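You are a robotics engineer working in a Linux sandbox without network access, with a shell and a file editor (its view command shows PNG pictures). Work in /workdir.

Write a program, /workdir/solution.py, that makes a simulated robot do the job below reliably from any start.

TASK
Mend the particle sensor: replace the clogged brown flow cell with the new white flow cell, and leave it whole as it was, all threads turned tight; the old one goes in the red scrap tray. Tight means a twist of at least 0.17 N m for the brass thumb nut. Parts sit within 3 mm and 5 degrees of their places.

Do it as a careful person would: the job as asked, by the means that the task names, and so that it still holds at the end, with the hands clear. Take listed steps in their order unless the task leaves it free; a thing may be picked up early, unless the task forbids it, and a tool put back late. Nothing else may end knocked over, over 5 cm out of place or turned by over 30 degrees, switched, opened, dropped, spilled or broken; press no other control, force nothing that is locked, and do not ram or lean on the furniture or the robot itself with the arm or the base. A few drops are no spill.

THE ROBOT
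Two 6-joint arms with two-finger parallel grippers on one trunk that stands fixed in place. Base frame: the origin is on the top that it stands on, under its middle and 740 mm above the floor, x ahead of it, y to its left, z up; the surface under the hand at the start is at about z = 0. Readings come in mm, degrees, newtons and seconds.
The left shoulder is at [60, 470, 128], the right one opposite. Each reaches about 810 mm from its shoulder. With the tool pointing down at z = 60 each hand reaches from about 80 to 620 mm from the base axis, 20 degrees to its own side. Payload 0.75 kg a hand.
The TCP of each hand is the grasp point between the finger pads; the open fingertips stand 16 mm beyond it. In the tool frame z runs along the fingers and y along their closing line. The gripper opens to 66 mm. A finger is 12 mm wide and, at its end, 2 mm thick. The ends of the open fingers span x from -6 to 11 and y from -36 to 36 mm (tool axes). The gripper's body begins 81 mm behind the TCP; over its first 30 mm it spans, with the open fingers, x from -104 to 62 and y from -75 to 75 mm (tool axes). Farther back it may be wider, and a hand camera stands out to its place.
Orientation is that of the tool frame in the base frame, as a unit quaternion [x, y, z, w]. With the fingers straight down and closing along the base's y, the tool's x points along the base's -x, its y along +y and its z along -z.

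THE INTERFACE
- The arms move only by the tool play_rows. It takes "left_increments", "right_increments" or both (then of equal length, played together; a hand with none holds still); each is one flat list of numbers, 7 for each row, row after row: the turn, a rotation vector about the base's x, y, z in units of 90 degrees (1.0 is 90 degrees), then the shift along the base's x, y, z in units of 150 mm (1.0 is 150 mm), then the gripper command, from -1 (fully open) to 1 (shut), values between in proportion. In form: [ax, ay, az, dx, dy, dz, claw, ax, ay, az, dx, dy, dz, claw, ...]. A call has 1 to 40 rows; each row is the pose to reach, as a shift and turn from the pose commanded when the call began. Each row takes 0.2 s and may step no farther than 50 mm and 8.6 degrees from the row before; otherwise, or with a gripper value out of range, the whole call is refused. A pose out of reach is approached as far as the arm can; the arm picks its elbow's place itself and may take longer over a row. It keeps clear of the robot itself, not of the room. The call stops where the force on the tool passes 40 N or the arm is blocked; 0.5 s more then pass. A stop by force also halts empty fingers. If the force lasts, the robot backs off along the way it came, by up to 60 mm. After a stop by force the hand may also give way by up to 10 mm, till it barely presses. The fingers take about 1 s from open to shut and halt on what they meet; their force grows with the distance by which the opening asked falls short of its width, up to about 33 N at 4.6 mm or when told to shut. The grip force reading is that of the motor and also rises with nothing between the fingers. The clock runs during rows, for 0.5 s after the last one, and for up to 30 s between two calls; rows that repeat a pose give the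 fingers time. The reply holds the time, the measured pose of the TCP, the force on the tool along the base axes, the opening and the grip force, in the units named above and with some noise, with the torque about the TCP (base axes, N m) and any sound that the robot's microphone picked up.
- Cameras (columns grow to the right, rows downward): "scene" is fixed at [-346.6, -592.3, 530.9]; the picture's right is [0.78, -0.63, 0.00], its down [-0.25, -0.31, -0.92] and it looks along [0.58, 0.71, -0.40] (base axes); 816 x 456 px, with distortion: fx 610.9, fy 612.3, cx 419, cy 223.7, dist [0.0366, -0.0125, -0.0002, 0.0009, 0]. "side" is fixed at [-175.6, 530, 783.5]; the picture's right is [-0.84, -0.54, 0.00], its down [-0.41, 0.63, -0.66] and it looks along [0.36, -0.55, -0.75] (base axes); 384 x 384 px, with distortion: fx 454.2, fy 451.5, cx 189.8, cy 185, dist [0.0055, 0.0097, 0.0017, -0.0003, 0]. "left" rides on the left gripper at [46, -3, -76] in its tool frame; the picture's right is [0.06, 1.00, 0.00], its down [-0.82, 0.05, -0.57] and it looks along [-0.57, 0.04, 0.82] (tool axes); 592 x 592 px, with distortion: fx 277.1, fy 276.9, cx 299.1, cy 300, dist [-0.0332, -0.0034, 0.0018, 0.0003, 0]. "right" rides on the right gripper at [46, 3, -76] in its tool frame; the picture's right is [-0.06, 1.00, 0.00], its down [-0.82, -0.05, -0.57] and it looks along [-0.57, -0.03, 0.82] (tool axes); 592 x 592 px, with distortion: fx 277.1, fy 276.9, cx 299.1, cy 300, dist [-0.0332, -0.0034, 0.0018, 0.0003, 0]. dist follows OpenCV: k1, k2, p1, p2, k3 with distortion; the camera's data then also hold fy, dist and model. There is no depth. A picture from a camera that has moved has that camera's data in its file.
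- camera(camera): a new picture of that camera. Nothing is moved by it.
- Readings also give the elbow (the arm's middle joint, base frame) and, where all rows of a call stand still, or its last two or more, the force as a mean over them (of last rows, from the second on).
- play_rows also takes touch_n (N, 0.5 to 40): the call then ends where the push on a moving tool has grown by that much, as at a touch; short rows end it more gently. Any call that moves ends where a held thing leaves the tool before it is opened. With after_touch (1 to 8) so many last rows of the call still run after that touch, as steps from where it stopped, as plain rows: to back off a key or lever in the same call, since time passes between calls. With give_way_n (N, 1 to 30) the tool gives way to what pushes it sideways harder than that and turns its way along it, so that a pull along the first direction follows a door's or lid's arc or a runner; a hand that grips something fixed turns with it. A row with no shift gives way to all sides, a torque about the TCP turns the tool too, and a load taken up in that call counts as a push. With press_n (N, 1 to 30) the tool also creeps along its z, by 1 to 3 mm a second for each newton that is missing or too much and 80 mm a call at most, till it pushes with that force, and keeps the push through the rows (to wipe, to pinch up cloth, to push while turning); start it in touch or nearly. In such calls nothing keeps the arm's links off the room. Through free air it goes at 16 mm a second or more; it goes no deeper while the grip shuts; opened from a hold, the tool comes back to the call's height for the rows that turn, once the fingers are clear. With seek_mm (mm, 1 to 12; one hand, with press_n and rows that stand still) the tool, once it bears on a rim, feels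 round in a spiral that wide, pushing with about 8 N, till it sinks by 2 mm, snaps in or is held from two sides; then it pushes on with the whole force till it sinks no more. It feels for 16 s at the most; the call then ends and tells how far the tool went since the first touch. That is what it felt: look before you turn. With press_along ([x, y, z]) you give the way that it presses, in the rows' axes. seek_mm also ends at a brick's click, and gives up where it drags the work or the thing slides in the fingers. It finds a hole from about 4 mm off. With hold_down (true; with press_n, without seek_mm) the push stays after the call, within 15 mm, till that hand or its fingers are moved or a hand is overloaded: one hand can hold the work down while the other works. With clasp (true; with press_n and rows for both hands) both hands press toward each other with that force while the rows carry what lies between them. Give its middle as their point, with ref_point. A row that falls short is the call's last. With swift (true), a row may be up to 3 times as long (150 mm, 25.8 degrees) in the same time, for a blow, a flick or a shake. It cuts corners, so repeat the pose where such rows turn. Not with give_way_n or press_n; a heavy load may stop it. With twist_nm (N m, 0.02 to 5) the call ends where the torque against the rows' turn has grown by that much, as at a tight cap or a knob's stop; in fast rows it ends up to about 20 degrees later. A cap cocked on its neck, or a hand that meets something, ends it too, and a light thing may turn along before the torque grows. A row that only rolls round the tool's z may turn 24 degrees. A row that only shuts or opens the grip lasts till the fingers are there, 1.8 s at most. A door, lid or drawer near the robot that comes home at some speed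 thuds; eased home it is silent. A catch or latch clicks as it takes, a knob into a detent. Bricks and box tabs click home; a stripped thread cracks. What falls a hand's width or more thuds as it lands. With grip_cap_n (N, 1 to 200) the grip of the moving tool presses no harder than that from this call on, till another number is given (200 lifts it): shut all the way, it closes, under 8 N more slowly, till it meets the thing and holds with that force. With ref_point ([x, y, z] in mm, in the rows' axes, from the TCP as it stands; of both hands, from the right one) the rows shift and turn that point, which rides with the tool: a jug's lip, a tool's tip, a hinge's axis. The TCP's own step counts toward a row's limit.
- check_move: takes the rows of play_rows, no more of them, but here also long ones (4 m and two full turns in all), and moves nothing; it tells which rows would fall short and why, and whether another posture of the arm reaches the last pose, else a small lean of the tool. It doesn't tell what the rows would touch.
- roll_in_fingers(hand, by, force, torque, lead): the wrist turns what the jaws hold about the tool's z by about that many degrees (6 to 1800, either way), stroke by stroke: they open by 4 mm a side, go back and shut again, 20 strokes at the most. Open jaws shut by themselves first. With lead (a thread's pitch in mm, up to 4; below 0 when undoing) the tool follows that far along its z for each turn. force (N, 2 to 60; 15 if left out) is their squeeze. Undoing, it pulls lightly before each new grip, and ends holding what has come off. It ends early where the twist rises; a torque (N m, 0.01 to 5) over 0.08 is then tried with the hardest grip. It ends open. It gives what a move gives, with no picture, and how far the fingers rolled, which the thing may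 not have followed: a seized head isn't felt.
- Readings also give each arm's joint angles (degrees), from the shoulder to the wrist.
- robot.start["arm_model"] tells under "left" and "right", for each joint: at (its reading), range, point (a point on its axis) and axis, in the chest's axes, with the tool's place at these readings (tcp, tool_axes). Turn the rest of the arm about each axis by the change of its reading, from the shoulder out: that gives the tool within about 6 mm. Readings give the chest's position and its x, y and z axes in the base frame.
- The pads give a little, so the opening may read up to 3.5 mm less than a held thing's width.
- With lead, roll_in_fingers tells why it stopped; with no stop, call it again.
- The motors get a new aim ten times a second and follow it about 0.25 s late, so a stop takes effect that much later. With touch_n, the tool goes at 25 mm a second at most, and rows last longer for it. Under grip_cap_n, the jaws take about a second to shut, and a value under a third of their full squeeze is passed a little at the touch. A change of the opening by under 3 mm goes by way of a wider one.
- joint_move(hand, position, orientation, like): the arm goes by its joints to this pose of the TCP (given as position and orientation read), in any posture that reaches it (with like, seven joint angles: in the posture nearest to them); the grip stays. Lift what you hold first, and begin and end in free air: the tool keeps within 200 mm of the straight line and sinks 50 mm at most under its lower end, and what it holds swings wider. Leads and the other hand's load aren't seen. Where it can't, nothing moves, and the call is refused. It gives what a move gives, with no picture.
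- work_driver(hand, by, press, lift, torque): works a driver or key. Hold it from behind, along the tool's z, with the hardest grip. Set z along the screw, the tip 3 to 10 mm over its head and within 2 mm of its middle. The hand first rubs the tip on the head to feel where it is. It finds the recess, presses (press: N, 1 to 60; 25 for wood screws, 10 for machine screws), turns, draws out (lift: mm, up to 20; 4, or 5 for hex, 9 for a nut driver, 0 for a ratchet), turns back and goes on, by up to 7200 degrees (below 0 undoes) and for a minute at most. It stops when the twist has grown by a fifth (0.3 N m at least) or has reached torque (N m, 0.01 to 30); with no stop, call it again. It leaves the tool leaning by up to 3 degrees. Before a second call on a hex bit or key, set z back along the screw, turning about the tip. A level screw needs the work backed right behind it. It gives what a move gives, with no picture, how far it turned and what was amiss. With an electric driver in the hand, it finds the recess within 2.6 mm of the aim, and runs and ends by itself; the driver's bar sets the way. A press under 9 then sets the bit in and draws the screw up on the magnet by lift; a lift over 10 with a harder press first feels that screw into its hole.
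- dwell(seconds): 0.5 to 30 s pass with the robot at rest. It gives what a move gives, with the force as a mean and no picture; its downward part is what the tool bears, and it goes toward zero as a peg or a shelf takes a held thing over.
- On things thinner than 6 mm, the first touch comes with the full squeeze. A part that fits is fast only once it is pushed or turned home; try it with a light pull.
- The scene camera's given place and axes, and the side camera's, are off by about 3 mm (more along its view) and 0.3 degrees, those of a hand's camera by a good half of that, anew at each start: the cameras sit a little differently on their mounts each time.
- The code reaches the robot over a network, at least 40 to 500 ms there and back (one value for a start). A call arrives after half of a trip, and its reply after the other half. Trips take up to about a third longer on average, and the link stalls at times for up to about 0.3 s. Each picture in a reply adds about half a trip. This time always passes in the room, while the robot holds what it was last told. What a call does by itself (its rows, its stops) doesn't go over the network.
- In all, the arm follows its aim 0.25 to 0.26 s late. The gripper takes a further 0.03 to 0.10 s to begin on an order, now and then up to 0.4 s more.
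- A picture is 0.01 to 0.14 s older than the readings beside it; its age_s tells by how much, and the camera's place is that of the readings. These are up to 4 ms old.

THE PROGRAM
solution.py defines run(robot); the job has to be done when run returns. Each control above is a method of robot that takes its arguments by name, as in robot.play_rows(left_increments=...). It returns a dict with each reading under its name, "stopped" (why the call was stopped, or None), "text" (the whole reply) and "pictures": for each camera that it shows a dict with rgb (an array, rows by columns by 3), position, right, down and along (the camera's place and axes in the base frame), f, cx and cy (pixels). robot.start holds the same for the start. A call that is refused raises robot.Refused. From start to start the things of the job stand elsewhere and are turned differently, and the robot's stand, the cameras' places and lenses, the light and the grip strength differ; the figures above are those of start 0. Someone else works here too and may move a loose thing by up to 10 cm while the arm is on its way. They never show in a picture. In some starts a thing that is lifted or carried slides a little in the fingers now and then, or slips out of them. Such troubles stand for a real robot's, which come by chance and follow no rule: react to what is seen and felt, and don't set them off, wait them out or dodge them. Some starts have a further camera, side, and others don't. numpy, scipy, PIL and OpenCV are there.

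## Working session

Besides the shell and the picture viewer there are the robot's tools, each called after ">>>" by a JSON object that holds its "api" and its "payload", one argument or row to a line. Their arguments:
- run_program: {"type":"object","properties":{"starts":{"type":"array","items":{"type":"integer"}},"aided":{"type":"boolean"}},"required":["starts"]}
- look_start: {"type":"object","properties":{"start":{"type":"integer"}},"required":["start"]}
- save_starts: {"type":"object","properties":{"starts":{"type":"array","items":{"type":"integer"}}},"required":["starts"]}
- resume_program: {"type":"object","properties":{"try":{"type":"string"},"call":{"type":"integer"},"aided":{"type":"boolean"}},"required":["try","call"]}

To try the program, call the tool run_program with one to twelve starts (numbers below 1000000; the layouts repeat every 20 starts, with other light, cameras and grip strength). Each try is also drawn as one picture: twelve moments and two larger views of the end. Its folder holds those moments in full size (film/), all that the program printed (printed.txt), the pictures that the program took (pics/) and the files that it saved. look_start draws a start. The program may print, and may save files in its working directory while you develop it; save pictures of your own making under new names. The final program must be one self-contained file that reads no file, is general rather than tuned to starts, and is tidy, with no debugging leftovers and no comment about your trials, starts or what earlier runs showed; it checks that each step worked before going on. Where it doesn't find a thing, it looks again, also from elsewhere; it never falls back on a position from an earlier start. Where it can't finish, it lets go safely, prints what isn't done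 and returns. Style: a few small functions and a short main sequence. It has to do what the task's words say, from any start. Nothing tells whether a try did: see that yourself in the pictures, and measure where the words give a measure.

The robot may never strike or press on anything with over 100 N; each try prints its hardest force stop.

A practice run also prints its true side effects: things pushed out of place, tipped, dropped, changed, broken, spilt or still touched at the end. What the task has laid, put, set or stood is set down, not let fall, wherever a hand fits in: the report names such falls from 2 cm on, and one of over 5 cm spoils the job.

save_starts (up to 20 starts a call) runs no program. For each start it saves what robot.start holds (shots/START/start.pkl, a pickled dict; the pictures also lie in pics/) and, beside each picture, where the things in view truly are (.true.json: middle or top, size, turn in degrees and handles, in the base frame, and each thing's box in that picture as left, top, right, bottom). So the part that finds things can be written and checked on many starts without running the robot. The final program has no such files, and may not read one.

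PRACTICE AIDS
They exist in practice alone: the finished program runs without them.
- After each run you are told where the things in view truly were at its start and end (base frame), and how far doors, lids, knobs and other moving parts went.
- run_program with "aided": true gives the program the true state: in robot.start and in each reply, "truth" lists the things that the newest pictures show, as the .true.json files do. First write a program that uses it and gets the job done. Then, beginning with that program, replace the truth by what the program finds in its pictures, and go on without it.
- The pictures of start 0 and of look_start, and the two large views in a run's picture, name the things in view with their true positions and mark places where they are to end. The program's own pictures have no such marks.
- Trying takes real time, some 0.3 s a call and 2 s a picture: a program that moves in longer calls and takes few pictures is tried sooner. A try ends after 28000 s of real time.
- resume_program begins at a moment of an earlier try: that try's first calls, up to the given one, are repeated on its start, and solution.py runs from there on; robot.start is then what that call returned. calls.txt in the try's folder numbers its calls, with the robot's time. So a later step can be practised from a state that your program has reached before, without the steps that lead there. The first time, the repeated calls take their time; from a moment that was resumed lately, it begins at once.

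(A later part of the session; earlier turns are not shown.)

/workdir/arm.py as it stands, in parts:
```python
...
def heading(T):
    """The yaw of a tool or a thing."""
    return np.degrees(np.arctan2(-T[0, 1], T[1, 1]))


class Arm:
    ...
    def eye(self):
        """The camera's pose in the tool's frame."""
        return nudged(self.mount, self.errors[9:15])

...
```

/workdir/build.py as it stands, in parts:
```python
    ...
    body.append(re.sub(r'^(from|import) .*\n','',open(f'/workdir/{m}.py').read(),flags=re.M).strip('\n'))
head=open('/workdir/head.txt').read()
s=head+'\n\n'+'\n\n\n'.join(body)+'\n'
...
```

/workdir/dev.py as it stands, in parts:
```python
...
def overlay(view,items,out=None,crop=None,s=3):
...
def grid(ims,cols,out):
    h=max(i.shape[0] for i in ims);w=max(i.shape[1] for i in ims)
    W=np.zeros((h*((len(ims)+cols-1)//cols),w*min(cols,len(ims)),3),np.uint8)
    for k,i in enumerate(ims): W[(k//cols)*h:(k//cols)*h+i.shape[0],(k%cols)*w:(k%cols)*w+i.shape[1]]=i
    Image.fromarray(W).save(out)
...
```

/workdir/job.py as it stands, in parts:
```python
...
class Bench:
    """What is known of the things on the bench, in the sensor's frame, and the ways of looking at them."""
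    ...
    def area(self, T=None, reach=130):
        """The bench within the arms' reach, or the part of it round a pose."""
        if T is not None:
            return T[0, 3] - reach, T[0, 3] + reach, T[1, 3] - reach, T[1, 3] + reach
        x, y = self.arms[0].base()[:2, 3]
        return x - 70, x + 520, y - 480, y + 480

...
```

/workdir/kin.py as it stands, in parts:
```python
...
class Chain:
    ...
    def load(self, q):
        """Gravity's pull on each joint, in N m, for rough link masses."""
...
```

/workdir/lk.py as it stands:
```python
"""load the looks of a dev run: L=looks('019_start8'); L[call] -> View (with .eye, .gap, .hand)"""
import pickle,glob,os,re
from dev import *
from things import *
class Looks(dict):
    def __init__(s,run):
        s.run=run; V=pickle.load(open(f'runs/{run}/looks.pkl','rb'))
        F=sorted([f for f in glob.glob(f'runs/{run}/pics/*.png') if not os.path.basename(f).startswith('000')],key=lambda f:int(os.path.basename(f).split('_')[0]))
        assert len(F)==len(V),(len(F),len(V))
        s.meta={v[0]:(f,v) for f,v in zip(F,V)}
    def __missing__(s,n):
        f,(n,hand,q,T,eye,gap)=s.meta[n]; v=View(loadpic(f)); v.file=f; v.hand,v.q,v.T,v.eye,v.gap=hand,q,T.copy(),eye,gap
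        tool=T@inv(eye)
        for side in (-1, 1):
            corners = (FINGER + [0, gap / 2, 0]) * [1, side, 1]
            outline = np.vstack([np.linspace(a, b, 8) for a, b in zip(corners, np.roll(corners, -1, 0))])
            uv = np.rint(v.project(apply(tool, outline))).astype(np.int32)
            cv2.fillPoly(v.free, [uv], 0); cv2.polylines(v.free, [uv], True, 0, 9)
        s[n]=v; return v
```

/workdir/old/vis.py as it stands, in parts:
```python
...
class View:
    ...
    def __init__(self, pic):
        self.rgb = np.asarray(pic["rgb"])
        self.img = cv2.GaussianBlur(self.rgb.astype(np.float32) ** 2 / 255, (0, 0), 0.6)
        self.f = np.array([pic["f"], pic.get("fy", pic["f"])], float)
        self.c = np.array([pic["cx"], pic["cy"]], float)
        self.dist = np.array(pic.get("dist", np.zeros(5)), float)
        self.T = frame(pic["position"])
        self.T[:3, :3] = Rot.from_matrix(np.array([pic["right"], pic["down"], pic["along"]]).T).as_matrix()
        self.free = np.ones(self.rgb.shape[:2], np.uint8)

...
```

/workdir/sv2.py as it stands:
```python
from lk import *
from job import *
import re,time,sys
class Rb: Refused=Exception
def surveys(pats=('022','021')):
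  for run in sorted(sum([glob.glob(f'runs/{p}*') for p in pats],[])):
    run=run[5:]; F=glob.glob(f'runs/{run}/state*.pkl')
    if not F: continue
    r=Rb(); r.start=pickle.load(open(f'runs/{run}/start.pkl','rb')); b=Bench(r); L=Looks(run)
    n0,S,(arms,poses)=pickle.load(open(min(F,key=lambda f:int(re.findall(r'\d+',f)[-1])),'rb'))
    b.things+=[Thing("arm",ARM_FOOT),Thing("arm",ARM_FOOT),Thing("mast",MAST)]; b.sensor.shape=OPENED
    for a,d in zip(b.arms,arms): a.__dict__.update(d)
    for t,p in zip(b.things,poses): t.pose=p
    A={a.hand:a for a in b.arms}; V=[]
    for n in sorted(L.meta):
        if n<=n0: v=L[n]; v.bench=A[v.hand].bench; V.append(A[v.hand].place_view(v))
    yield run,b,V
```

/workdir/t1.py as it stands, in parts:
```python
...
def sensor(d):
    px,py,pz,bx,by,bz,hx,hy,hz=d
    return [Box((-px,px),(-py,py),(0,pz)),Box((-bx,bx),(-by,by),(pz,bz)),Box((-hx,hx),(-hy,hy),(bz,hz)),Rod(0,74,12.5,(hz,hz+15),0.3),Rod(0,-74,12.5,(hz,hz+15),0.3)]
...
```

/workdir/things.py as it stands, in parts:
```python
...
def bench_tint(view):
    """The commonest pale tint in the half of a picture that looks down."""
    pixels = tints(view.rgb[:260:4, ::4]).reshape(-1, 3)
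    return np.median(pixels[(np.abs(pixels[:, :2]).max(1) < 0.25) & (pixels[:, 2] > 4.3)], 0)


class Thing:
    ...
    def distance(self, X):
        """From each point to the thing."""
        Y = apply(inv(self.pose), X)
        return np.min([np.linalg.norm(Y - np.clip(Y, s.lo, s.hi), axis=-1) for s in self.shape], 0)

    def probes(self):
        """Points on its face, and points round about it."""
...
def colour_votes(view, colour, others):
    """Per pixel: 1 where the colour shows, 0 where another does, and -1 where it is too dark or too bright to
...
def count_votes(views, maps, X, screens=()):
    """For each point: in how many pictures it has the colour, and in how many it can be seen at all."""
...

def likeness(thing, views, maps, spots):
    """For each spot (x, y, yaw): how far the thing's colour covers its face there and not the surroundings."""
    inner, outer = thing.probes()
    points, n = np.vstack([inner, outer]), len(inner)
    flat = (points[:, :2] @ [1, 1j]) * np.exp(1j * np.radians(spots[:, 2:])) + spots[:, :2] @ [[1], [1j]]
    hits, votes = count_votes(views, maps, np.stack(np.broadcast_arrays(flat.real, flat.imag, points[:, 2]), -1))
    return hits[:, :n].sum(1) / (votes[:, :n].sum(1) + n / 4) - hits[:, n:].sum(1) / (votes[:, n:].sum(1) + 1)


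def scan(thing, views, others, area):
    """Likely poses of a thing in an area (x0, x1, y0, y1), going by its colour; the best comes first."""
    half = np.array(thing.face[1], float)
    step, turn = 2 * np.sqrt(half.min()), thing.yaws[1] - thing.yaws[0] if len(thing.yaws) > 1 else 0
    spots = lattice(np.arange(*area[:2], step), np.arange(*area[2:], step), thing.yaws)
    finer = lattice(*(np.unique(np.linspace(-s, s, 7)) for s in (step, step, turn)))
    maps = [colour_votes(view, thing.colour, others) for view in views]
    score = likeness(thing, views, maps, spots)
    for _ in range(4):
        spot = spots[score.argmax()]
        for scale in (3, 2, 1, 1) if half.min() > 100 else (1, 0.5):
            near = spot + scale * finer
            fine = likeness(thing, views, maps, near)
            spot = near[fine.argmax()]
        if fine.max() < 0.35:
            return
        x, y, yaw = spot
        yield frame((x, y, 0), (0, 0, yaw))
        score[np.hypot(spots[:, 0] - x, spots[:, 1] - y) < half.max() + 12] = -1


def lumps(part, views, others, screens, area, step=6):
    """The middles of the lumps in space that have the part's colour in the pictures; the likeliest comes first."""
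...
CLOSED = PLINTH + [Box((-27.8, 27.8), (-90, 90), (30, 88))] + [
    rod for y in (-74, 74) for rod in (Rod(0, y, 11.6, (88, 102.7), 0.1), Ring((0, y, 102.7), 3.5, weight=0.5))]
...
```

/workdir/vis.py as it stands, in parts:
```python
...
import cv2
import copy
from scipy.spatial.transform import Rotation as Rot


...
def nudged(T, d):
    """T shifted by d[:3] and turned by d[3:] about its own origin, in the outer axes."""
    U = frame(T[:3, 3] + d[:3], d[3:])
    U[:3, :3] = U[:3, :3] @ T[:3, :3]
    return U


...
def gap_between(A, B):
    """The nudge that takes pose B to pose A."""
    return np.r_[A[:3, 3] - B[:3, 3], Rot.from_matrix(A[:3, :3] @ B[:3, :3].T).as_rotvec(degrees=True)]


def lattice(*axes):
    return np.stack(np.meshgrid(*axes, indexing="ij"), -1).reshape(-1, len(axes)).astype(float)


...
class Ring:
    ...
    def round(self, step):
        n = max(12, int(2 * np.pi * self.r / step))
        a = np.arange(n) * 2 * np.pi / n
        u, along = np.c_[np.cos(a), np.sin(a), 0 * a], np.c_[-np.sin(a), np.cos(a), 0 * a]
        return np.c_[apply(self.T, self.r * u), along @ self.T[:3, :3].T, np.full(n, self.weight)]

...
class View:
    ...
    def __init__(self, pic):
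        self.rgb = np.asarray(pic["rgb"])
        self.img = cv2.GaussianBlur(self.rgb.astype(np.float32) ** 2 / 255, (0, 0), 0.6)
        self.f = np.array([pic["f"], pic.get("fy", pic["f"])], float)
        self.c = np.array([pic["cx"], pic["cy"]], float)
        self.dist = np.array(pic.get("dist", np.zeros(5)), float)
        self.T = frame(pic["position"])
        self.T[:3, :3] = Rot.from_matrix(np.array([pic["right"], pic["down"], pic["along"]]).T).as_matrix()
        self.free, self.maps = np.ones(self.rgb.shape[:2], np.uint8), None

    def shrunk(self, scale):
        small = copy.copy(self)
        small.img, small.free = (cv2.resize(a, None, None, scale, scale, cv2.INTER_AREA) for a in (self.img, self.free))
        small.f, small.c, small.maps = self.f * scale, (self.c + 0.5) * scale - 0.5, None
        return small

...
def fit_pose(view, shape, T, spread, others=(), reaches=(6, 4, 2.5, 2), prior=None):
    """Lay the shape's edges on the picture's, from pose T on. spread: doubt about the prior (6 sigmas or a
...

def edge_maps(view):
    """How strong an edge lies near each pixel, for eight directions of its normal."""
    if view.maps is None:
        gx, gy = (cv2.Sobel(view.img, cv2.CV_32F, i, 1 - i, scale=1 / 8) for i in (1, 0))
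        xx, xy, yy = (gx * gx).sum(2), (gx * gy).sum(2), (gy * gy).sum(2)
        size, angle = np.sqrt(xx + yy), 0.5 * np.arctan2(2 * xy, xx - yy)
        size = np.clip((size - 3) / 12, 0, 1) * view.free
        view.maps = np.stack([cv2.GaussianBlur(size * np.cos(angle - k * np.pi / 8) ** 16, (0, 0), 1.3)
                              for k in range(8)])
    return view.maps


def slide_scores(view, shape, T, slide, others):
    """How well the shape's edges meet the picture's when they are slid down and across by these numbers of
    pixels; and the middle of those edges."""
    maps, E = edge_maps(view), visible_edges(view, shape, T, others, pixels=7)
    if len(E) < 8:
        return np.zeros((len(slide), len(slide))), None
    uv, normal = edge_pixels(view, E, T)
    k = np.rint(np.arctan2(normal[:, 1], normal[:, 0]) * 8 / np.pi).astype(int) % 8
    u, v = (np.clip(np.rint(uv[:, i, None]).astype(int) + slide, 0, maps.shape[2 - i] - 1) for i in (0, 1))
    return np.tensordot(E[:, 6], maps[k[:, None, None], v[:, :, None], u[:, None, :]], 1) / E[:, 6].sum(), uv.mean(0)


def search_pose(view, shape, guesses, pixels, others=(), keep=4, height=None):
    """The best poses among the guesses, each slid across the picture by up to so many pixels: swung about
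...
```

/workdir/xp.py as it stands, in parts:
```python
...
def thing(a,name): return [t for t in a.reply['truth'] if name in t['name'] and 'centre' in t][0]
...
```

```bash
cd /workdir && sed -i "s/out.append(m\[1\]+(f\"~{m\[3\]}\" if m\[3\]!='0' else ''))/out.append(m[1]+(f\"~{m[3]}\" if m[3]!='0' else '') if m else '?')/" summ.py && python3 summ.py 024 400; ls -la --time-style=full-iso runs/024_start7 | cut -c25-; cat runs/024_start7/printed.txt; free -m; for s in 2 13 10 12 4 3; do echo == $s; grep "DROP\|examine: \|plan: None" runs/024_start$s/log.txt | tail -4 | cut -c1-200; done; head -30 runs/024_start9/log.txt | cut -c1-160
```

```text
2 |th136 R DROP94 [95 the thumb nut slipped from the fingers] loc xT loc xT loc xT loc xT loc xT loc xT loc xT loc xT loc xT loc xT [281 the thumb nut couldn't be moved]
3 |th136 R |th273 R DROP149 [150 the thumb nut slipped from the fingers] loc xT R |ho501 R |ke554 R~20 DROP240 [241 the keeper bar slipped from the fingers] loc xT L |br708 L~20 |wh769 R~20 DROP338 [339 the white flow cell slipped from the fingers] loc xT ? R~90 [583 the white flow cell couldn't be moved]
4 |th139 R |th282 L |ho415 L DROP184 [185 the hood slipped from the fingers] loc xF xT loc xT loc xT loc xT loc xT loc xT loc xT loc xT loc xT loc xT [377 the hood couldn't be moved]
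5 |th151 R |th282 R |ho416 R |ke464 R DROP213 [214 the keeper bar slipped from the fingers] loc xT R |br592 L~20 |wh654 R DROP308 [309 the white flow cell slipped from the fingers] loc xT R |ke808 R DROP382 [383 the keeper bar slipped from the fingers] loc xT R seek |ho975 R loc xT R~20 |th1086 R ok t.29 |th1236 R ok t.35
6 |th127 R |th254 L |ho374 L |ke424 R |br472 L DROP236 [237 the brown flow cell slipped from the fingers] loc xT L |wh594 R DROP301 [302 the white flow cell slipped from the fingers] loc xT R |ke731 R |ho783 L DROP402 [403 the hood slipped from the fingers] loc xT L |th922 R ok t.32 |th1081 L ok t.26
7 
8 |th132 R |th271 L DROP149 [150 the thumb nut slipped from the fingers] loc xF [234 the thumb nut isn't to be seen] loc xF [305 the thumb nut isn't to be seen]
9 [23 the left arm didn't get to [-45. 40. 150.]: None]
10 |th142 R FORCE102 |th286 R |ho430 R |ke480 R |br531 L~20 DROP243 [244 the brown flow cell slipped from the fingers] loc xT loc xT loc xT loc xT loc xT loc xT loc xT loc xT loc xT loc xT [414 the brown flow cell couldn't be moved]
11 |th137 R |th271 L |ho414 L slid(-1,13,0) DROP177 [178 the hood slipped from the fingers] loc xF [247 the hood isn't to be seen] L~20 loc xF [324 the hood isn't to be seen]
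12 |th135 R |th273 L |ho400 R |ke455 R |br507 L~20 DROP234 [235 the brown flow cell slipped from the fingers] loc xT loc xT loc xT loc xT loc xT loc xT loc xT loc xT loc xT loc xT [404 the brown flow cell couldn't be moved]
13 |th129 R |th327 L [149 the thumb nut slipped from the fingers] loc xT loc xT loc xT loc xT loc xT loc xT loc xT loc xT loc xT loc xT [336 the thumb nut couldn't be moved]

t    4096 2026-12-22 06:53:15.571236038 +0000 .
t    4096 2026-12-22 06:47:38.799224431 +0000 ..
t     776 1970-01-01 00:00:00.000000000 +0000 calls.txt
t    4096 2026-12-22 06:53:15.423236033 +0000 film
t 1295442 1970-01-01 00:00:00.000000000 +0000 film.png
t    2694 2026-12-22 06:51:05.067231540 +0000 log.txt
t    4096 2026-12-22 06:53:03.439235620 +0000 pics
t       0 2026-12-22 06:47:11.663993863 +0000 printed.txt
t   77971 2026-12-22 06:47:10.056997879 +0000 solution.py
t 3667866 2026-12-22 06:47:17.123223684 +0000 start.pkl
               total        used        free      shared  buff/cache   available
Mem:            3987         321        3739          13         100        3665
Swap:              0           0           0
== 2
 262   780   examine: True thumb [-74. -101.2 0. -0. -0. -179.8] [84.3 90.1 87.2] T[0, 74]z88y0t0 T[-73, -102]z0y130t0
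 265   787  plan: None
 265   787  plan: None
 281   840   examine: True thumb [-74.2 -101.3 0. -0. -0. -180. ] [91.5 89.6 88.5] T[0, 74]z88y0t0 T[-73, -102]z0y130t0
== 13
 317  1203   examine: True thumb [5.4 224.2 -4.2 0. 0. 0.2] [80.4 77.5 78.5] T[6, 224]z0y120t180 T[75, -188]z0y-60t0
 320  1215  plan: None
 320  1215  plan: None
 336  1280   examine: True thumb [5.3 223.9 -4.2 0. 0. -0.5] [85.6 76.8 74.8] T[6, 224]z0y120t180 T[75, -188]z0y-60t0
== 10
 397  1052   examine: True brown tool[-57.5 4.1 17.7]y17 [86. 95.9 92.3] T[-86, -5]z-2y17t100
 400  1062  plan: None
 400  1062  plan: None
 414  1104   examine: True brown tool[-57.7 4.2 17.8]y17 [87.3 97.5 91. ] T[-86, -5]z-2y17t100
== 12
 387   953   examine: True brown tool[96.2 -24.6 9.3]y84 [93.7 93.6 96.5] T[93, -55]z0y84t90
 390   962  plan: None
 390   962  plan: None
 404   998   examine: True brown tool[96. -24.2 9.6]y84 [93.5 93. 95.9] T[93, -55]z0y84t90
== 4
 358  1042   examine: True hood [-38.9 69.5 18.7 -2.3 -36.9 -2.4] [99. 92.7 99. ] T[-56, 71]z0y-3t37
 361  1070  plan: None
 361  1070  plan: None
 377  1106   examine: True hood [-38.8 69.4 18.8 -2.3 -37. -2.6] [98.3 92.3 98. ] T[-56, 71]z0y-3t38
== 3
 484  1120  plan: None
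 507  1156  plan: None
 533  1198  plan: None
 557  1236  plan: None
   0     0 cwd /workdir/runs/024_start9 {'3': 24, '5': 21, '8': 26}
   3     6 go: L tool[150. 260. 250.]y-70 off [-0.3 -0.2 -0.8 0.1 -0. -0.1] 
   5    11 go: R tool[150. -260. 250.]y70 off [0.2 0.4 1.4 0. -0.1 0.2] 
   7    15 go: L tool[150. 260. 250.]y-20 off [-0.9 0.4 -0.7 0. 0.2 0. ] 
   9    19 go: R tool[150. -260. 250.]y20 off [-0.7 0.1 0.2 0.2 0.1 -0.1] 
  11    23 go: L tool[170. 350. 250.]y-60 off [-0.1 0. 1.2 -0.2 -0.1 0. ] 
  13    27 go: R tool[170. -350. 250.]y60 off [0.1 0.4 -0.4 -0. 0.1 -0. ] 
  15    37 go: L tool[0. 120. 200.]y-90 off [-1.1 -0.8 -0.4 0.2 -0. 0.1] 
  16    37 spot_sensor: False [69.3 -9.1 0. 0. 0. -0. ]
  17    44 go: L tool[40. 70. 160.]y-135 off [0.7 -1.2 -0.9 -0. 0. -0.2] 
  18    44 spot_sensor: False [69.3 -9.1 0. 0. 0. -0. ]
  19    50 go: L tool[0. 60. 150.]y-90 off [2.2 0.2 -0. -0.1 0.2 -0. ] 
  20    50 spot_sensor: False [69.3 -9.1 0. 0. 0. -0. ]
  21    57 go: L tool[-40. 70. 160.]y-45 off [-0.1 0.5 0.6 -0. -0. -0. ] 
  22    57 spot_sensor: False [69.3 -9.1 0. 0. 0. -0. ]
  23    61 !! left hand out of reach, approached as far as the arm can: row 3 (row 3: the arm would meet the robot's body; short by 5.0 mm and 6.0 degrees)
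  23    61 TROUBLE in go the left arm didn't get to [-45.  40. 150.]: None
  23    61 free_hands 
  26    64  go: L tool[-40.1 69.2 160. ]y-42 off [0. 0. 0. 0. 0. 0.] 
  27    66 go: L tool[-40.1 69.2 160. ]y-42 off [-0. 0.2 0. 0. -0. -0. ] 
  28    70 go: L tool[100.7 359.1 250. ]y-60 off [0.4 -1.3 -0.1 0. 0. 0.2] 
  28    70 END cpu 21.18
```

View /workdir/v/m.png

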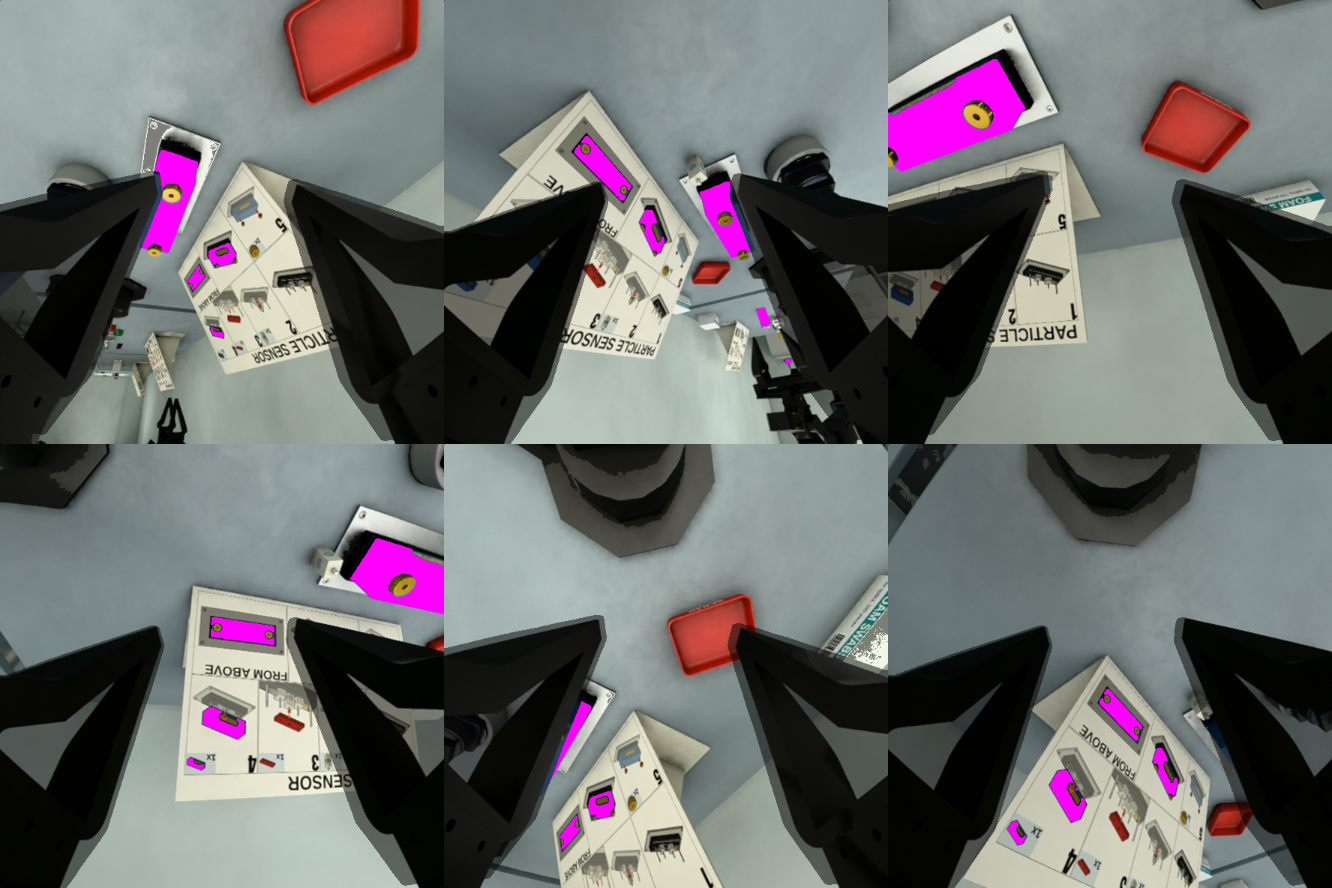

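```bash
cd /workdir && cat > t30.py <<'EOF'
from sv2 import *
import things
np.set_printoptions(precision=2)
L=Looks('024_start9'); ims=[]; N=sorted(L.meta)
r=Rb(); r.start=pickle.load(open(f'runs/024_start9/start.pkl','rb')); b=Bench(r)
for n in N:
    v=L[n]; v.bench=bench_tint(L[N[0 if v.hand=='left' else 1]])
V=[L[n] for n in N[:6]]; maps=[colour_votes(v,'blue',[]) for v in V]
for T in scan(b.sensor,V,[],b.area()): print('wide',T[:2,3],heading(T),likeness(b.sensor,V,maps,np.array([[*T[:2,3],heading(T)]])))
sp=lattice(range(115,176,5),range(20,81,5),range(-10,11,5)); sc=likeness(b.sensor,V,maps,sp); print('true',sp[sc.argmax()],sc.max())
for v in V: print('single',[(T[:2,3].round(),round(heading(T))) for T in scan(b.sensor,[v],[],b.area())])
for n in N[6:10]:
    v=L[n]; best=None
    for T in scan(b.sensor,[v],[],b.area(np.eye(4))):
        guesses = [nudged(T, np.r_[0, 0, dz, 0, 0, turn]) for dz, turn in lattice(range(-30, 31, 15), range(-12, 13, 4))]
        U,share,cov=max((fit_pose(v, CLOSED, G, (30, 30, 30, 8, 8, 8), reaches=(5, 3, 2, 2, 2)) for G in search_pose(v, CLOSED, guesses, 44)), key=lambda fit: fit[1])
        print(n,T[:2,3],heading(T),gap_between(U,np.eye(4)),share); best=U if best is None else best
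    ims.append(cv2.resize(overlay(v,[(CLOSED,best)] if best is not None else [],s=1),None,fx=.7,fy=.7))
grid(ims,4,'v/m.png')
EOF
python3 t30.py
```

```text
wide [69.34 -9.06] 95.0 [0.76]
wide [127.55  68.55] 7.499999999999999 [0.64]
true [130.  20.   5.] 0.6183050847457627
single [(array([135.,   5.]), -2), (array([80., 95.]), -48), (array([253., -69.]), -2)]
single [(array([136., -25.]), 2), (array([ 339., -170.]), 95), (array([ 76., -95.]), -92), (array([122., 485.]), 5)]
single [(array([128.,  77.]), 5), (array([ 55., 143.]), 95), (array([131.,  -9.]), -2)]
single [(array([128., -41.]), -2), (array([115.,  54.]), 18), (array([ 242., -147.]), 5), (array([ 517., -173.]), -48)]
single [(array([142.,  49.]), 0), (array([ 66., 134.]), 95), (array([ 262., -111.]), -2), (array([244.,   7.]), 28)]
single [(array([ 420., -129.]), -20)]
16 [53.44 71.08] 2.5 [59.17 60.61  5.38 -1.21 -0.68  0.95] 0.6655741452646344
16 [125.76  12.87] 102.5 [124.14  -2.09  -2.29  -0.92   2.78  89.51] 0.42828917317629656
18 [62.26 26.98] -5.0 [ 53.79  44.24 -29.01  -0.53   3.5    1.15] 0.664164988702265
18 [ 86.95 115.17] -25.0 [125.28 113.34  -2.78   0.16  -9.15 -13.4 ] 0.1452025855653909
20 [51.67 74.6 ] -0.0 [61.5  79.42 15.92  1.82 -2.99  1.36] 0.6900243400744095
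20 [123.99  11.11] 102.5 [125.    10.66  14.62   0.09  -0.08  91.56] 0.2970227505059929
22 [64.02 65.79] -25.0 [ 57.16  69.31 -37.42  -0.89   4.08 -13.32] 0.3471383021610486
22 [-108.83  -52.39] -29.999999999999996 [-93.32 -45.73 -30.54   1.42  -1.93 -16.52] 0.25970433470735105
```

View /workdir/v/m.png

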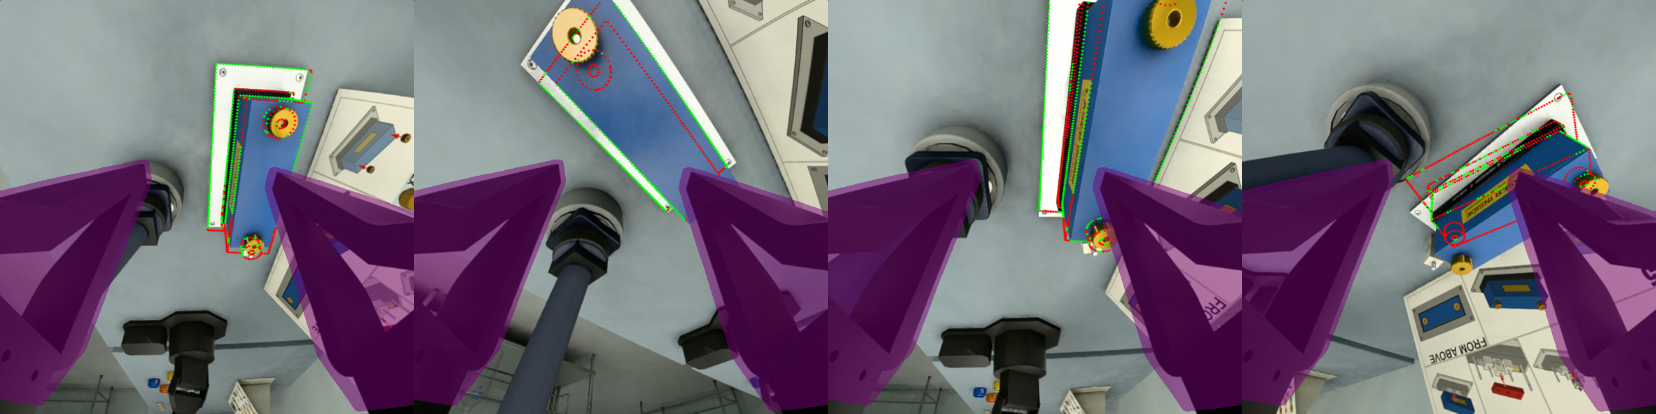

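```bash
cd /workdir && python3 - <<'EOF'
s=open('things.py').read()
a=s.index('def likeness('); b=s.index('def scan(')
s=s[:a]+'''def likeness(thing, views, maps, spots):
    """For each spot (x, y, yaw): how far the thing's colour covers its face there and not the surroundings."""
    inner, outer = thing.probes()
    points, n, scores = np.vstack([inner, outer]), len(inner), []
    for some in np.array_split(spots, 1 + len(spots) // 2000):
        flat = (points[:, :2] @ [1, 1j]) * np.exp(1j * np.radians(some[:, 2:])) + some[:, :2] @ [[1], [1j]]
        hits, votes = count_votes(views, maps, np.stack(np.broadcast_arrays(flat.real, flat.imag, points[:, 2]), -1))
        scores.append(SCORE(hits, votes, n))
    return np.concatenate(scores)


def SCORE(hits, votes, n):
    return hits[:, :n].sum(1) / (votes[:, :n].sum(1) + n / 4) - hits[:, n:].sum(1) / (votes[:, n:].sum(1) + 1)


'''+s[b:]
open('things.py','w').write(s)
s=open('vis.py').read()
a=s.index('def edge_maps('); b=s.index('def slide_scores(')
s=s[:a]+'''@functools.lru_cache(maxsize=3)
def edge_maps(view):
    """How strong an edge lies near each pixel, for eight directions of its normal."""
    gx, gy = (cv2.Sobel(view.img, cv2.CV_32F, i, 1 - i, scale=1 / 8) for i in (1, 0))
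    xx, xy, yy = (gx * gx).sum(2), (gx * gy).sum(2), (gy * gy).sum(2)
    size, angle = np.sqrt(xx + yy), 0.5 * np.arctan2(2 * xy, xx - yy)
    size = np.clip((size - 3) / 12, 0, 1) * view.free
    return np.stack([cv2.GaussianBlur(size * np.cos(angle - k * np.pi / 8) ** 16, (0, 0), 1.3) for k in range(8)])


'''+s[b:]
s=s.replace("self.free, self.maps = np.ones(self.rgb.shape[:2], np.uint8), None","self.free = np.ones(self.rgb.shape[:2], np.uint8)")
s=s.replace("small.f, small.c, small.maps = self.f * scale, (self.c + 0.5) * scale - 0.5, None","small.f, small.c = self.f * scale, (self.c + 0.5) * scale - 0.5")
s=s.replace("import copy\n","import copy\nimport functools\n")
open('vis.py','w').write(s)
h=open('head.txt').read().replace("import copy\n","import copy\nimport functools\n"); open('head.txt','w').write(h)
EOF
cat > t31.py <<'EOF'
"""rough sensor search: score variants"""
from sv2 import *
import things
def s1(h,v,n): 
    p=(h+0.15)/(v+0.6); return p[:,:n].mean(1)-p[:,n:].mean(1)
def s2(h,v,n): return h[:,:n].sum(1)/(v[:,:n].sum(1)+n*1.0)-h[:,n:].sum(1)/(v[:,n:].sum(1)+1)
s0=things.SCORE
runs=sorted(glob.glob('runs/02[124]_*'))[int(sys.argv[1])::2]
for d in runs:
    try: L=Looks(d[5:])
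    except Exception as e: continue
    N=sorted(L.meta)[:6]; r=Rb(); r.start=pickle.load(open(d+'/start.pkl','rb')); b=Bench(r)
    S=np.array(next(t['centre'][:2] for t in r.start['truth'] if 'hood' in t['name']))
    V=[L[n] for n in N]
    for k,v in enumerate(V): v.bench=bench_tint(V[k%2])
    maps=[colour_votes(v,'blue',[]) for v in V]; out=[]
    spots=lattice(np.arange(-70,520,14),np.arange(-300,300,14),np.arange(-75,91,15))
    inner,outer=b.sensor.probes(); n=len(inner); HV=[]
    things.SCORE=lambda h,v,n:np.c_[[f(h,v,n) for f in (s0,s1,s2)]].T
    sc=likeness(b.sensor,V,maps,spots); good=(np.hypot(*(spots[:,:2]-S).T)<50)&(np.abs(spots[:,2])<31); bad=np.hypot(*(spots[:,:2]-S).T)>65
    print(d[5:].ljust(12),S,*[f'| {sc[good,k].max():.2f} {sc[bad,k].max():.2f} {(spots[sc[:,k].argmax(),:2]-S).round()}' for k in range(3)],flush=True)
EOF
(python3 t31.py 0 > /tmp/a.txt 2>&1 &); python3 t31.py 1 > /tmp/b.txt 2>&1; sleep 8; cat /tmp/a.txt /tmp/b.txt | sed 's/\. / /g; s/  */ /g'
```

```text
021_start1 [ 195 -100.] | 0.38 0.28 [-13 -32.] | 0.37 0.25 [-13 -32.] | 0.31 0.22 [-13 -32.]
021_start11 [145 -50.] | 0.67 0.55 [-19 -40.] | 0.58 0.48 [-19 -40.] | 0.52 0.40 [-19 -40.]
021_start14 [295 0.] | 0.49 0.37 [-15 22.] | 0.46 0.36 [-15 22.] | 0.38 0.28 [-15 22.]
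021_start19 [ 195 -100.] | 0.61 0.43 [-13 -18.] | 0.57 0.41 [-13 -18.] | 0.52 0.35 [-13 -18.]
021_start5 [ 245 -100.] | 0.44 0.36 [-21 38.] | 0.42 0.35 [-21 38.] | 0.34 0.27 [-21 38.]
021_start7 [245 50.] | 0.39 0.38 [-21 28.] | 0.37 0.37 [ -7 -42.] | 0.30 0.31 [-35 -56.]
022_start21 [ 195 -100.] | 0.37 0.32 [-13 -32.] | 0.36 0.28 [-13 -46.] | 0.30 0.24 [-13 -32.]
022_start23 [ 295 -100.] | 0.41 0.32 [-15 -46.] | 0.40 0.26 [-15 -46.] | 0.32 0.24 [-15 -46.]
022_start31 [145 -50.] | 0.62 0.63 [-75 30.] | 0.53 0.43 [-19 44.] | 0.48 0.37 [-19 44.]
022_start33 [145 50.] | 0.67 0.64 [-5 42.] | 0.60 0.46 [-5 42.] | 0.53 0.41 [-5 42.]
022_start36 [145 -50.] | 0.53 0.47 [-19 58.] | 0.49 0.36 [-19 44.] | 0.42 0.31 [-5 44.]
022_start38 [ 295 -100.] | 0.38 0.40 [-15 66.] | 0.37 0.38 [-15 66.] | 0.30 0.31 [-15 66.]
024_start10 [ 145 -100.] | 0.62 0.54 [ -5 -32.] | 0.56 0.41 [ -5 -46.] | 0.50 0.33 [ -5 -32.]
024_start12 [245 -50.] | 0.50 0.40 [ -7 -26.] | 0.47 0.37 [ -7 -26.] | 0.38 0.32 [ -7 -26.]
024_start2 [245 -50.] | 0.44 0.33 [ 7 30.] | 0.41 0.31 [ 7 30.] | 0.35 0.26 [ 7 30.]
024_start4 [145 -50.] | 0.63 0.76 [-75 30.] | 0.54 0.50 [-5 30.] | 0.51 0.47 [-5 30.]
024_start6 [145 0.] | 0.63 0.70 [-75 8.] | 0.53 0.47 [ -5 -62.] | 0.51 0.44 [ -5 -62.]
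024_start8 [195 0.] | 0.55 0.43 [ 1 36.] | 0.52 0.41 [ 1 36.] | 0.46 0.35 [ 1 36.]
021_start10 [ 145 -100.] | 0.65 0.54 [ -5 -32.] | 0.57 0.40 [ -5 -32.] | 0.52 0.34 [ -5 -32.]
021_start13 [145 50.] | 0.63 0.68 [-61 -28.] | 0.57 0.48 [-5 42.] | 0.51 0.44 [-5 42.]
021_start16 [145 -50.] | 0.49 0.45 [-19 58.] | 0.46 0.36 [-19 44.] | 0.36 0.32 [-5 58.]
021_start2 [245 -50.] | 0.44 0.32 [ -7 -26.] | 0.41 0.31 [ -7 -26.] | 0.34 0.26 [ -7 -26.]
021_start6 [145 0.] | 0.62 0.70 [-75 8.] | 0.52 0.45 [ -5 -62.] | 0.51 0.42 [ -5 -62.]
021_start9 [145 50.] | 0.58 0.73 [-75 -56.] | 0.47 0.49 [-19 -70.] | 0.44 0.47 [-19 -70.]
022_start22 [245 -50.] | 0.48 0.33 [ 7 30.] | 0.45 0.30 [ 7 30.] | 0.38 0.25 [ 7 30.]
022_start24 [145 -50.] | 0.64 0.75 [-75 44.] | 0.56 0.51 [ -5 -26.] | 0.51 0.48 [-5 44.]
022_start32 [245 -50.] | 0.52 0.37 [-7 16.] | 0.49 0.34 [-7 2.] | 0.41 0.29 [-7 16.]
022_start35 [195 50.] | 0.50 0.42 [ 1 28.] | 0.48 0.41 [ 1 28.] | 0.41 0.34 [ 1 28.]
022_start37 [195 0.] | 0.47 0.41 [ 15 -48.] | 0.45 0.40 [ 15 -48.] | 0.39 0.33 [ 15 -48.]
022_start39 [ 195 -100.] | 0.55 0.39 [-13 -4.] | 0.51 0.39 [-13 -4.] | 0.46 0.31 [-13 -4.]
024_start11 [145 -50.] | 0.71 0.56 [-19 -40.] | 0.61 0.48 [-19 -40.] | 0.55 0.41 [-19 -40.]
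024_start13 [145 50.] | 0.63 0.66 [-61 -14.] | 0.56 0.48 [-5 42.] | 0.50 0.44 [-5 42.]
024_start3 [ 295 -100.] | 0.46 0.34 [-15 -46.] | 0.44 0.32 [-15 -46.] | 0.37 0.26 [-15 -46.]
024_start5 [ 245 -100.] | 0.43 0.40 [-21 10.] | 0.42 0.37 [-21 38.] | 0.33 0.30 [-35 -18.]
024_start9 [145 50.] | 0.58 0.73 [-75 -42.] | 0.48 0.46 [-19 -42.] | 0.44 0.45 [-75 -42.]
```

```bash
cd /workdir && cat > t32.py <<'EOF'
"""rough sensor search by lumps"""
from sv2 import *
runs=sorted(glob.glob('runs/02[124]_*'))[int(sys.argv[1])::2]
for d in runs:
    try: L=Looks(d[5:])
    except Exception as e: continue
    N=sorted(L.meta)[:6]; r=Rb(); r.start=pickle.load(open(d+'/start.pkl','rb')); b=Bench(r)
    S=np.array(next(t['centre'][:2] for t in r.start['truth'] if 'hood' in t['name']))
    V=[L[n] for n in N]
    for k,v in enumerate(V): v.bench=bench_tint(V[k%2])
    t0=time.time()
    print(d[5:].ljust(12),S,*[' | '+' '.join(str((x-np.r_[S,0]).round().astype(int).tolist()).replace(' ','') for x in lumps(b.hood,W,[],[],b.area(),step=8)) for W in (V[:4],V)],flush=True)
EOF
(python3 t32.py 0 > /tmp/a.txt 2>&1 &); python3 t32.py 1 > /tmp/b.txt 2>&1; sleep 4; cat /tmp/a.txt /tmp/b.txt | sed 's/\. / /g; s/  */ /g'
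```

```text
021_start1 [ 195 -100.] | [27,16,43] [260,-45,46] [270,-189,31] | [7,13,48] [180,-163,61] [216,-5,53]
021_start11 [145 -50.] | [-10,20,56] [161,-246,56] [195,-101,59] | [-13,9,56] [144,-207,41] [166,-68,75]
021_start14 [295 0.] | [156,15,54] [131,-99,57] [0,6,52] | [171,19,45] [5,1,50] [152,-125,41]
021_start19 [ 195 -100.] | [-11,23,52] [232,-180,45] [282,-85,33] | [-9,18,52] [242,-200,37] [277,-54,44]
021_start5 [ 245 -100.] | [-14,14,53] [204,-189,70] [236,-116,56] | [-11,8,50] [211,-213,65] [229,-68,75]
021_start7 [245 50.] | [7,-12,50] [225,-128,73] [220,2,77] | [-8,-1,49] [229,-127,65]
022_start21 [ 195 -100.] | [11,9,48] [208,-177,45] | [9,13,49] [176,-164,66] [234,-12,51]
022_start23 [ 295 -100.] | [15,-29,52] [159,-167,68] [187,15,72] | [14,-27,49] [201,-23,55] [121,-174,99]
022_start31 [145 -50.] | [-12,10,56] [142,-210,46] [170,-64,65] | [-12,9,56] [146,-206,43] [167,-66,72]
022_start33 [145 50.] | [4,-10,49] [230,7,55] [245,-146,36] | [8,-11,48] [232,6,54] [242,-145,35]
022_start36 [145 -50.] | [-12,7,60] [236,-197,45] [212,-23,75] | [246,-194,42] [-11,4,59]
022_start38 [ 295 -100.] | [-5,11,49] [143,146,83] [176,39,41] | [-1,29,49] [173,43,44] [157,158,85] [178,68,14]
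024_start10 [ 145 -100.] | [-3,4,48] [215,56,74] [208,-93,45] [-13,143,106] | [1,8,48] [221,61,75] [219,-82,40] [-13,143,106]
024_start12 [245 -50.] | [-9,-5,48] [161,103,51] [160,-61,34] | [-4,-2,51] [160,-58,40] [177,96,49]
024_start2 [245 -50.] | [4,-8,45] [226,87,40] [209,-82,25] [144,4,87] | [10,2,45] [221,87,45] [210,-75,29] [155,11,85]
024_start4 [145 -50.] | [-4,18,53] [200,-242,41] [178,-125,59] | [-2,15,51] [182,-118,59] [206,-241,35]
024_start6 [145 0.] | [-3,-19,53] [142,-208,48] [155,-81,62] | [139,-208,47] [-2,-24,53] [149,-82,68]
024_start8 [195 0.] | [2,-5,54] [285,1,25] [211,-61,73] [228,70,87] | [3,-4,52] [213,-67,68] [282,0,21] [232,73,78]
021_start10 [ 145 -100.] | [-1,32,49] [258,61,58] [218,-63,57] | [1,8,47] [220,61,75] [219,-83,40] [-13,143,107]
021_start13 [145 50.] | [239,-1,49] [3,4,48] [219,-115,53] | [6,-16,48] [231,6,53] [239,-146,34]
021_start16 [145 -50.] | [-10,18,58] [238,-163,50] [225,-235,71] | [246,-197,42] [-9,6,60]
021_start2 [245 -50.] | [17,11,46] [213,86,51] [194,-50,50] | [11,4,45] [222,88,45] [210,-74,28] [156,13,85]
021_start6 [145 0.] | [-5,-8,51] [155,-118,51] [116,-245,56] | [138,-208,47] [-1,-23,53] [148,-83,68]
021_start9 [145 50.] | [-6,-18,49] [144,-148,47] [120,-265,60] | [-6,-28,50] [114,-248,73] [158,-205,18] [120,-97,72]
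022_start22 [245 -50.] | [3,-6,45] [216,86,41] [207,-80,24] [145,3,84] | [9,0,45] [221,83,41] [207,-77,27] [155,11,84]
022_start24 [145 -50.] | [-2,15,53] [204,-240,41] [183,-131,58] | [0,12,51] [206,-240,37] [182,-130,62]
022_start32 [245 -50.] | [-10,-3,46] [162,100,50] [161,-62,33] | [-4,-2,48] [160,-59,38] [177,92,47]
022_start35 [195 50.] | [6,-7,48] [237,-141,28] [-28,-152,109] | [6,-10,49] [227,19,53] [236,-137,29]
022_start37 [195 0.] | [11,-14,52] [218,-197,47] [176,-62,86] [-21,110,105] | [14,-14,49] [218,-193,44] [184,-60,78] [-15,115,105]
022_start39 [ 195 -100.] | [-11,11,51] [240,-189,42] [278,-69,33] [-40,162,111] | [-9,12,51] [240,-204,38] [272,-66,41] [-37,164,111]
024_start11 [145 -50.] | [-12,6,56] [141,-212,47] [168,-66,66] | [-12,6,56] [143,-208,43] [165,-68,75]
024_start13 [145 50.] | [3,-13,49] [227,10,59] [245,-150,33] | [6,-16,48] [231,6,53] [239,-147,33]
024_start3 [ 295 -100.] | [159,-165,63] [13,-30,52] [191,7,74] | [12,-28,49] [193,-8,66] [172,-189,39]
024_start5 [ 245 -100.] | [-12,3,51] [214,-182,66] | [-12,8,50] [210,-212,65] [226,-66,76]
024_start9 [145 50.] | [-7,-31,51] [139,-228,48] | [135,-229,48] [-6,-28,50]
```

```bash
cd /workdir && python3 - <<'EOF'
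s=open('things.py').read()
a=s.index('        scores.append(SCORE'); b=s.index('def scan(')
s=s[:a]+'''        scores.append(hits[:, :n].sum(1) / (votes[:, :n].sum(1) + n / 4) - hits[:, n:].sum(1) / (votes[:, n:].sum(1) + 1))
    return np.concatenate(scores)


'''+s[b:]
open('things.py','w').write(s)
s=open('t32.py').read()
s=s[:s.index("    t0=time")]+'''    b.leaflet.pose=next(scan(b.leaflet,V,[],b.area()),None)
    print(d[5:].ljust(12),*[f"{'T' if np.hypot(*(x[:2]-S))<45 else 'f'}{b.leaflet.distance(x):.0f}" for x in lumps(b.hood,V,[],[],b.area(),step=8)],end=' ; ',flush=True)
'''
open('t32.py','w').write(s)
EOF
(python3 t32.py 0 > /tmp/a.txt 2>&1 &); python3 t32.py 1 > /tmp/b.txt 2>&1; sleep 6; cat /tmp/a.txt /tmp/b.txt | sed 's/_start/./g; s/  */ /g'
```

```text
021.1 T127 f8 f0 ; 021.11 T151 f0 f0 ; 021.14 f0 T104 f0 ; 021.19 T201 f0 f0 ; 021.5 T207 f0 f0 ; 021.7 T138 f0 ; 022.21 T127 f14 f0 ; 022.23 T108 f0 f24 ; 022.31 T147 f0 f0 ; 022.33 T171 f0 f0 ; 022.36 f0 T172 ; 022.38 T149 f0 f18 f0 ; 024.10 T180 f0 f0 f219 ; 024.12 T120 f0 f0 ; 024.2 T131 f0 f0 f14 ; 024.4 T116 f0 f0 ; 024.6 f0 T106 f0 ; 024.8 T183 f0 f0 f0 ; 021.10 T179 f0 f0 f219 ; 021.13 T173 f0 f0 ; 021.16 f0 T173 ; 021.2 T131 f0 f0 f13 ; 021.6 f0 T106 f0 ; 021.9 T86 f0 f0 f0 ; 022.22 T132 f0 f0 f13 ; 022.24 T115 f0 f0 ; 022.32 T114 f0 f0 ; 022.35 T161 f0 f0 ; 022.37 T140 f0 f0 f174 ; 022.39 T210 f0 f0 f265 ; 024.11 T151 f0 f0 ; 024.13 T172 f0 f0 ; 024.3 T111 f0 f0 ; 024.5 T207 f0 f0 ; 024.9 f0 T94 ; 
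```

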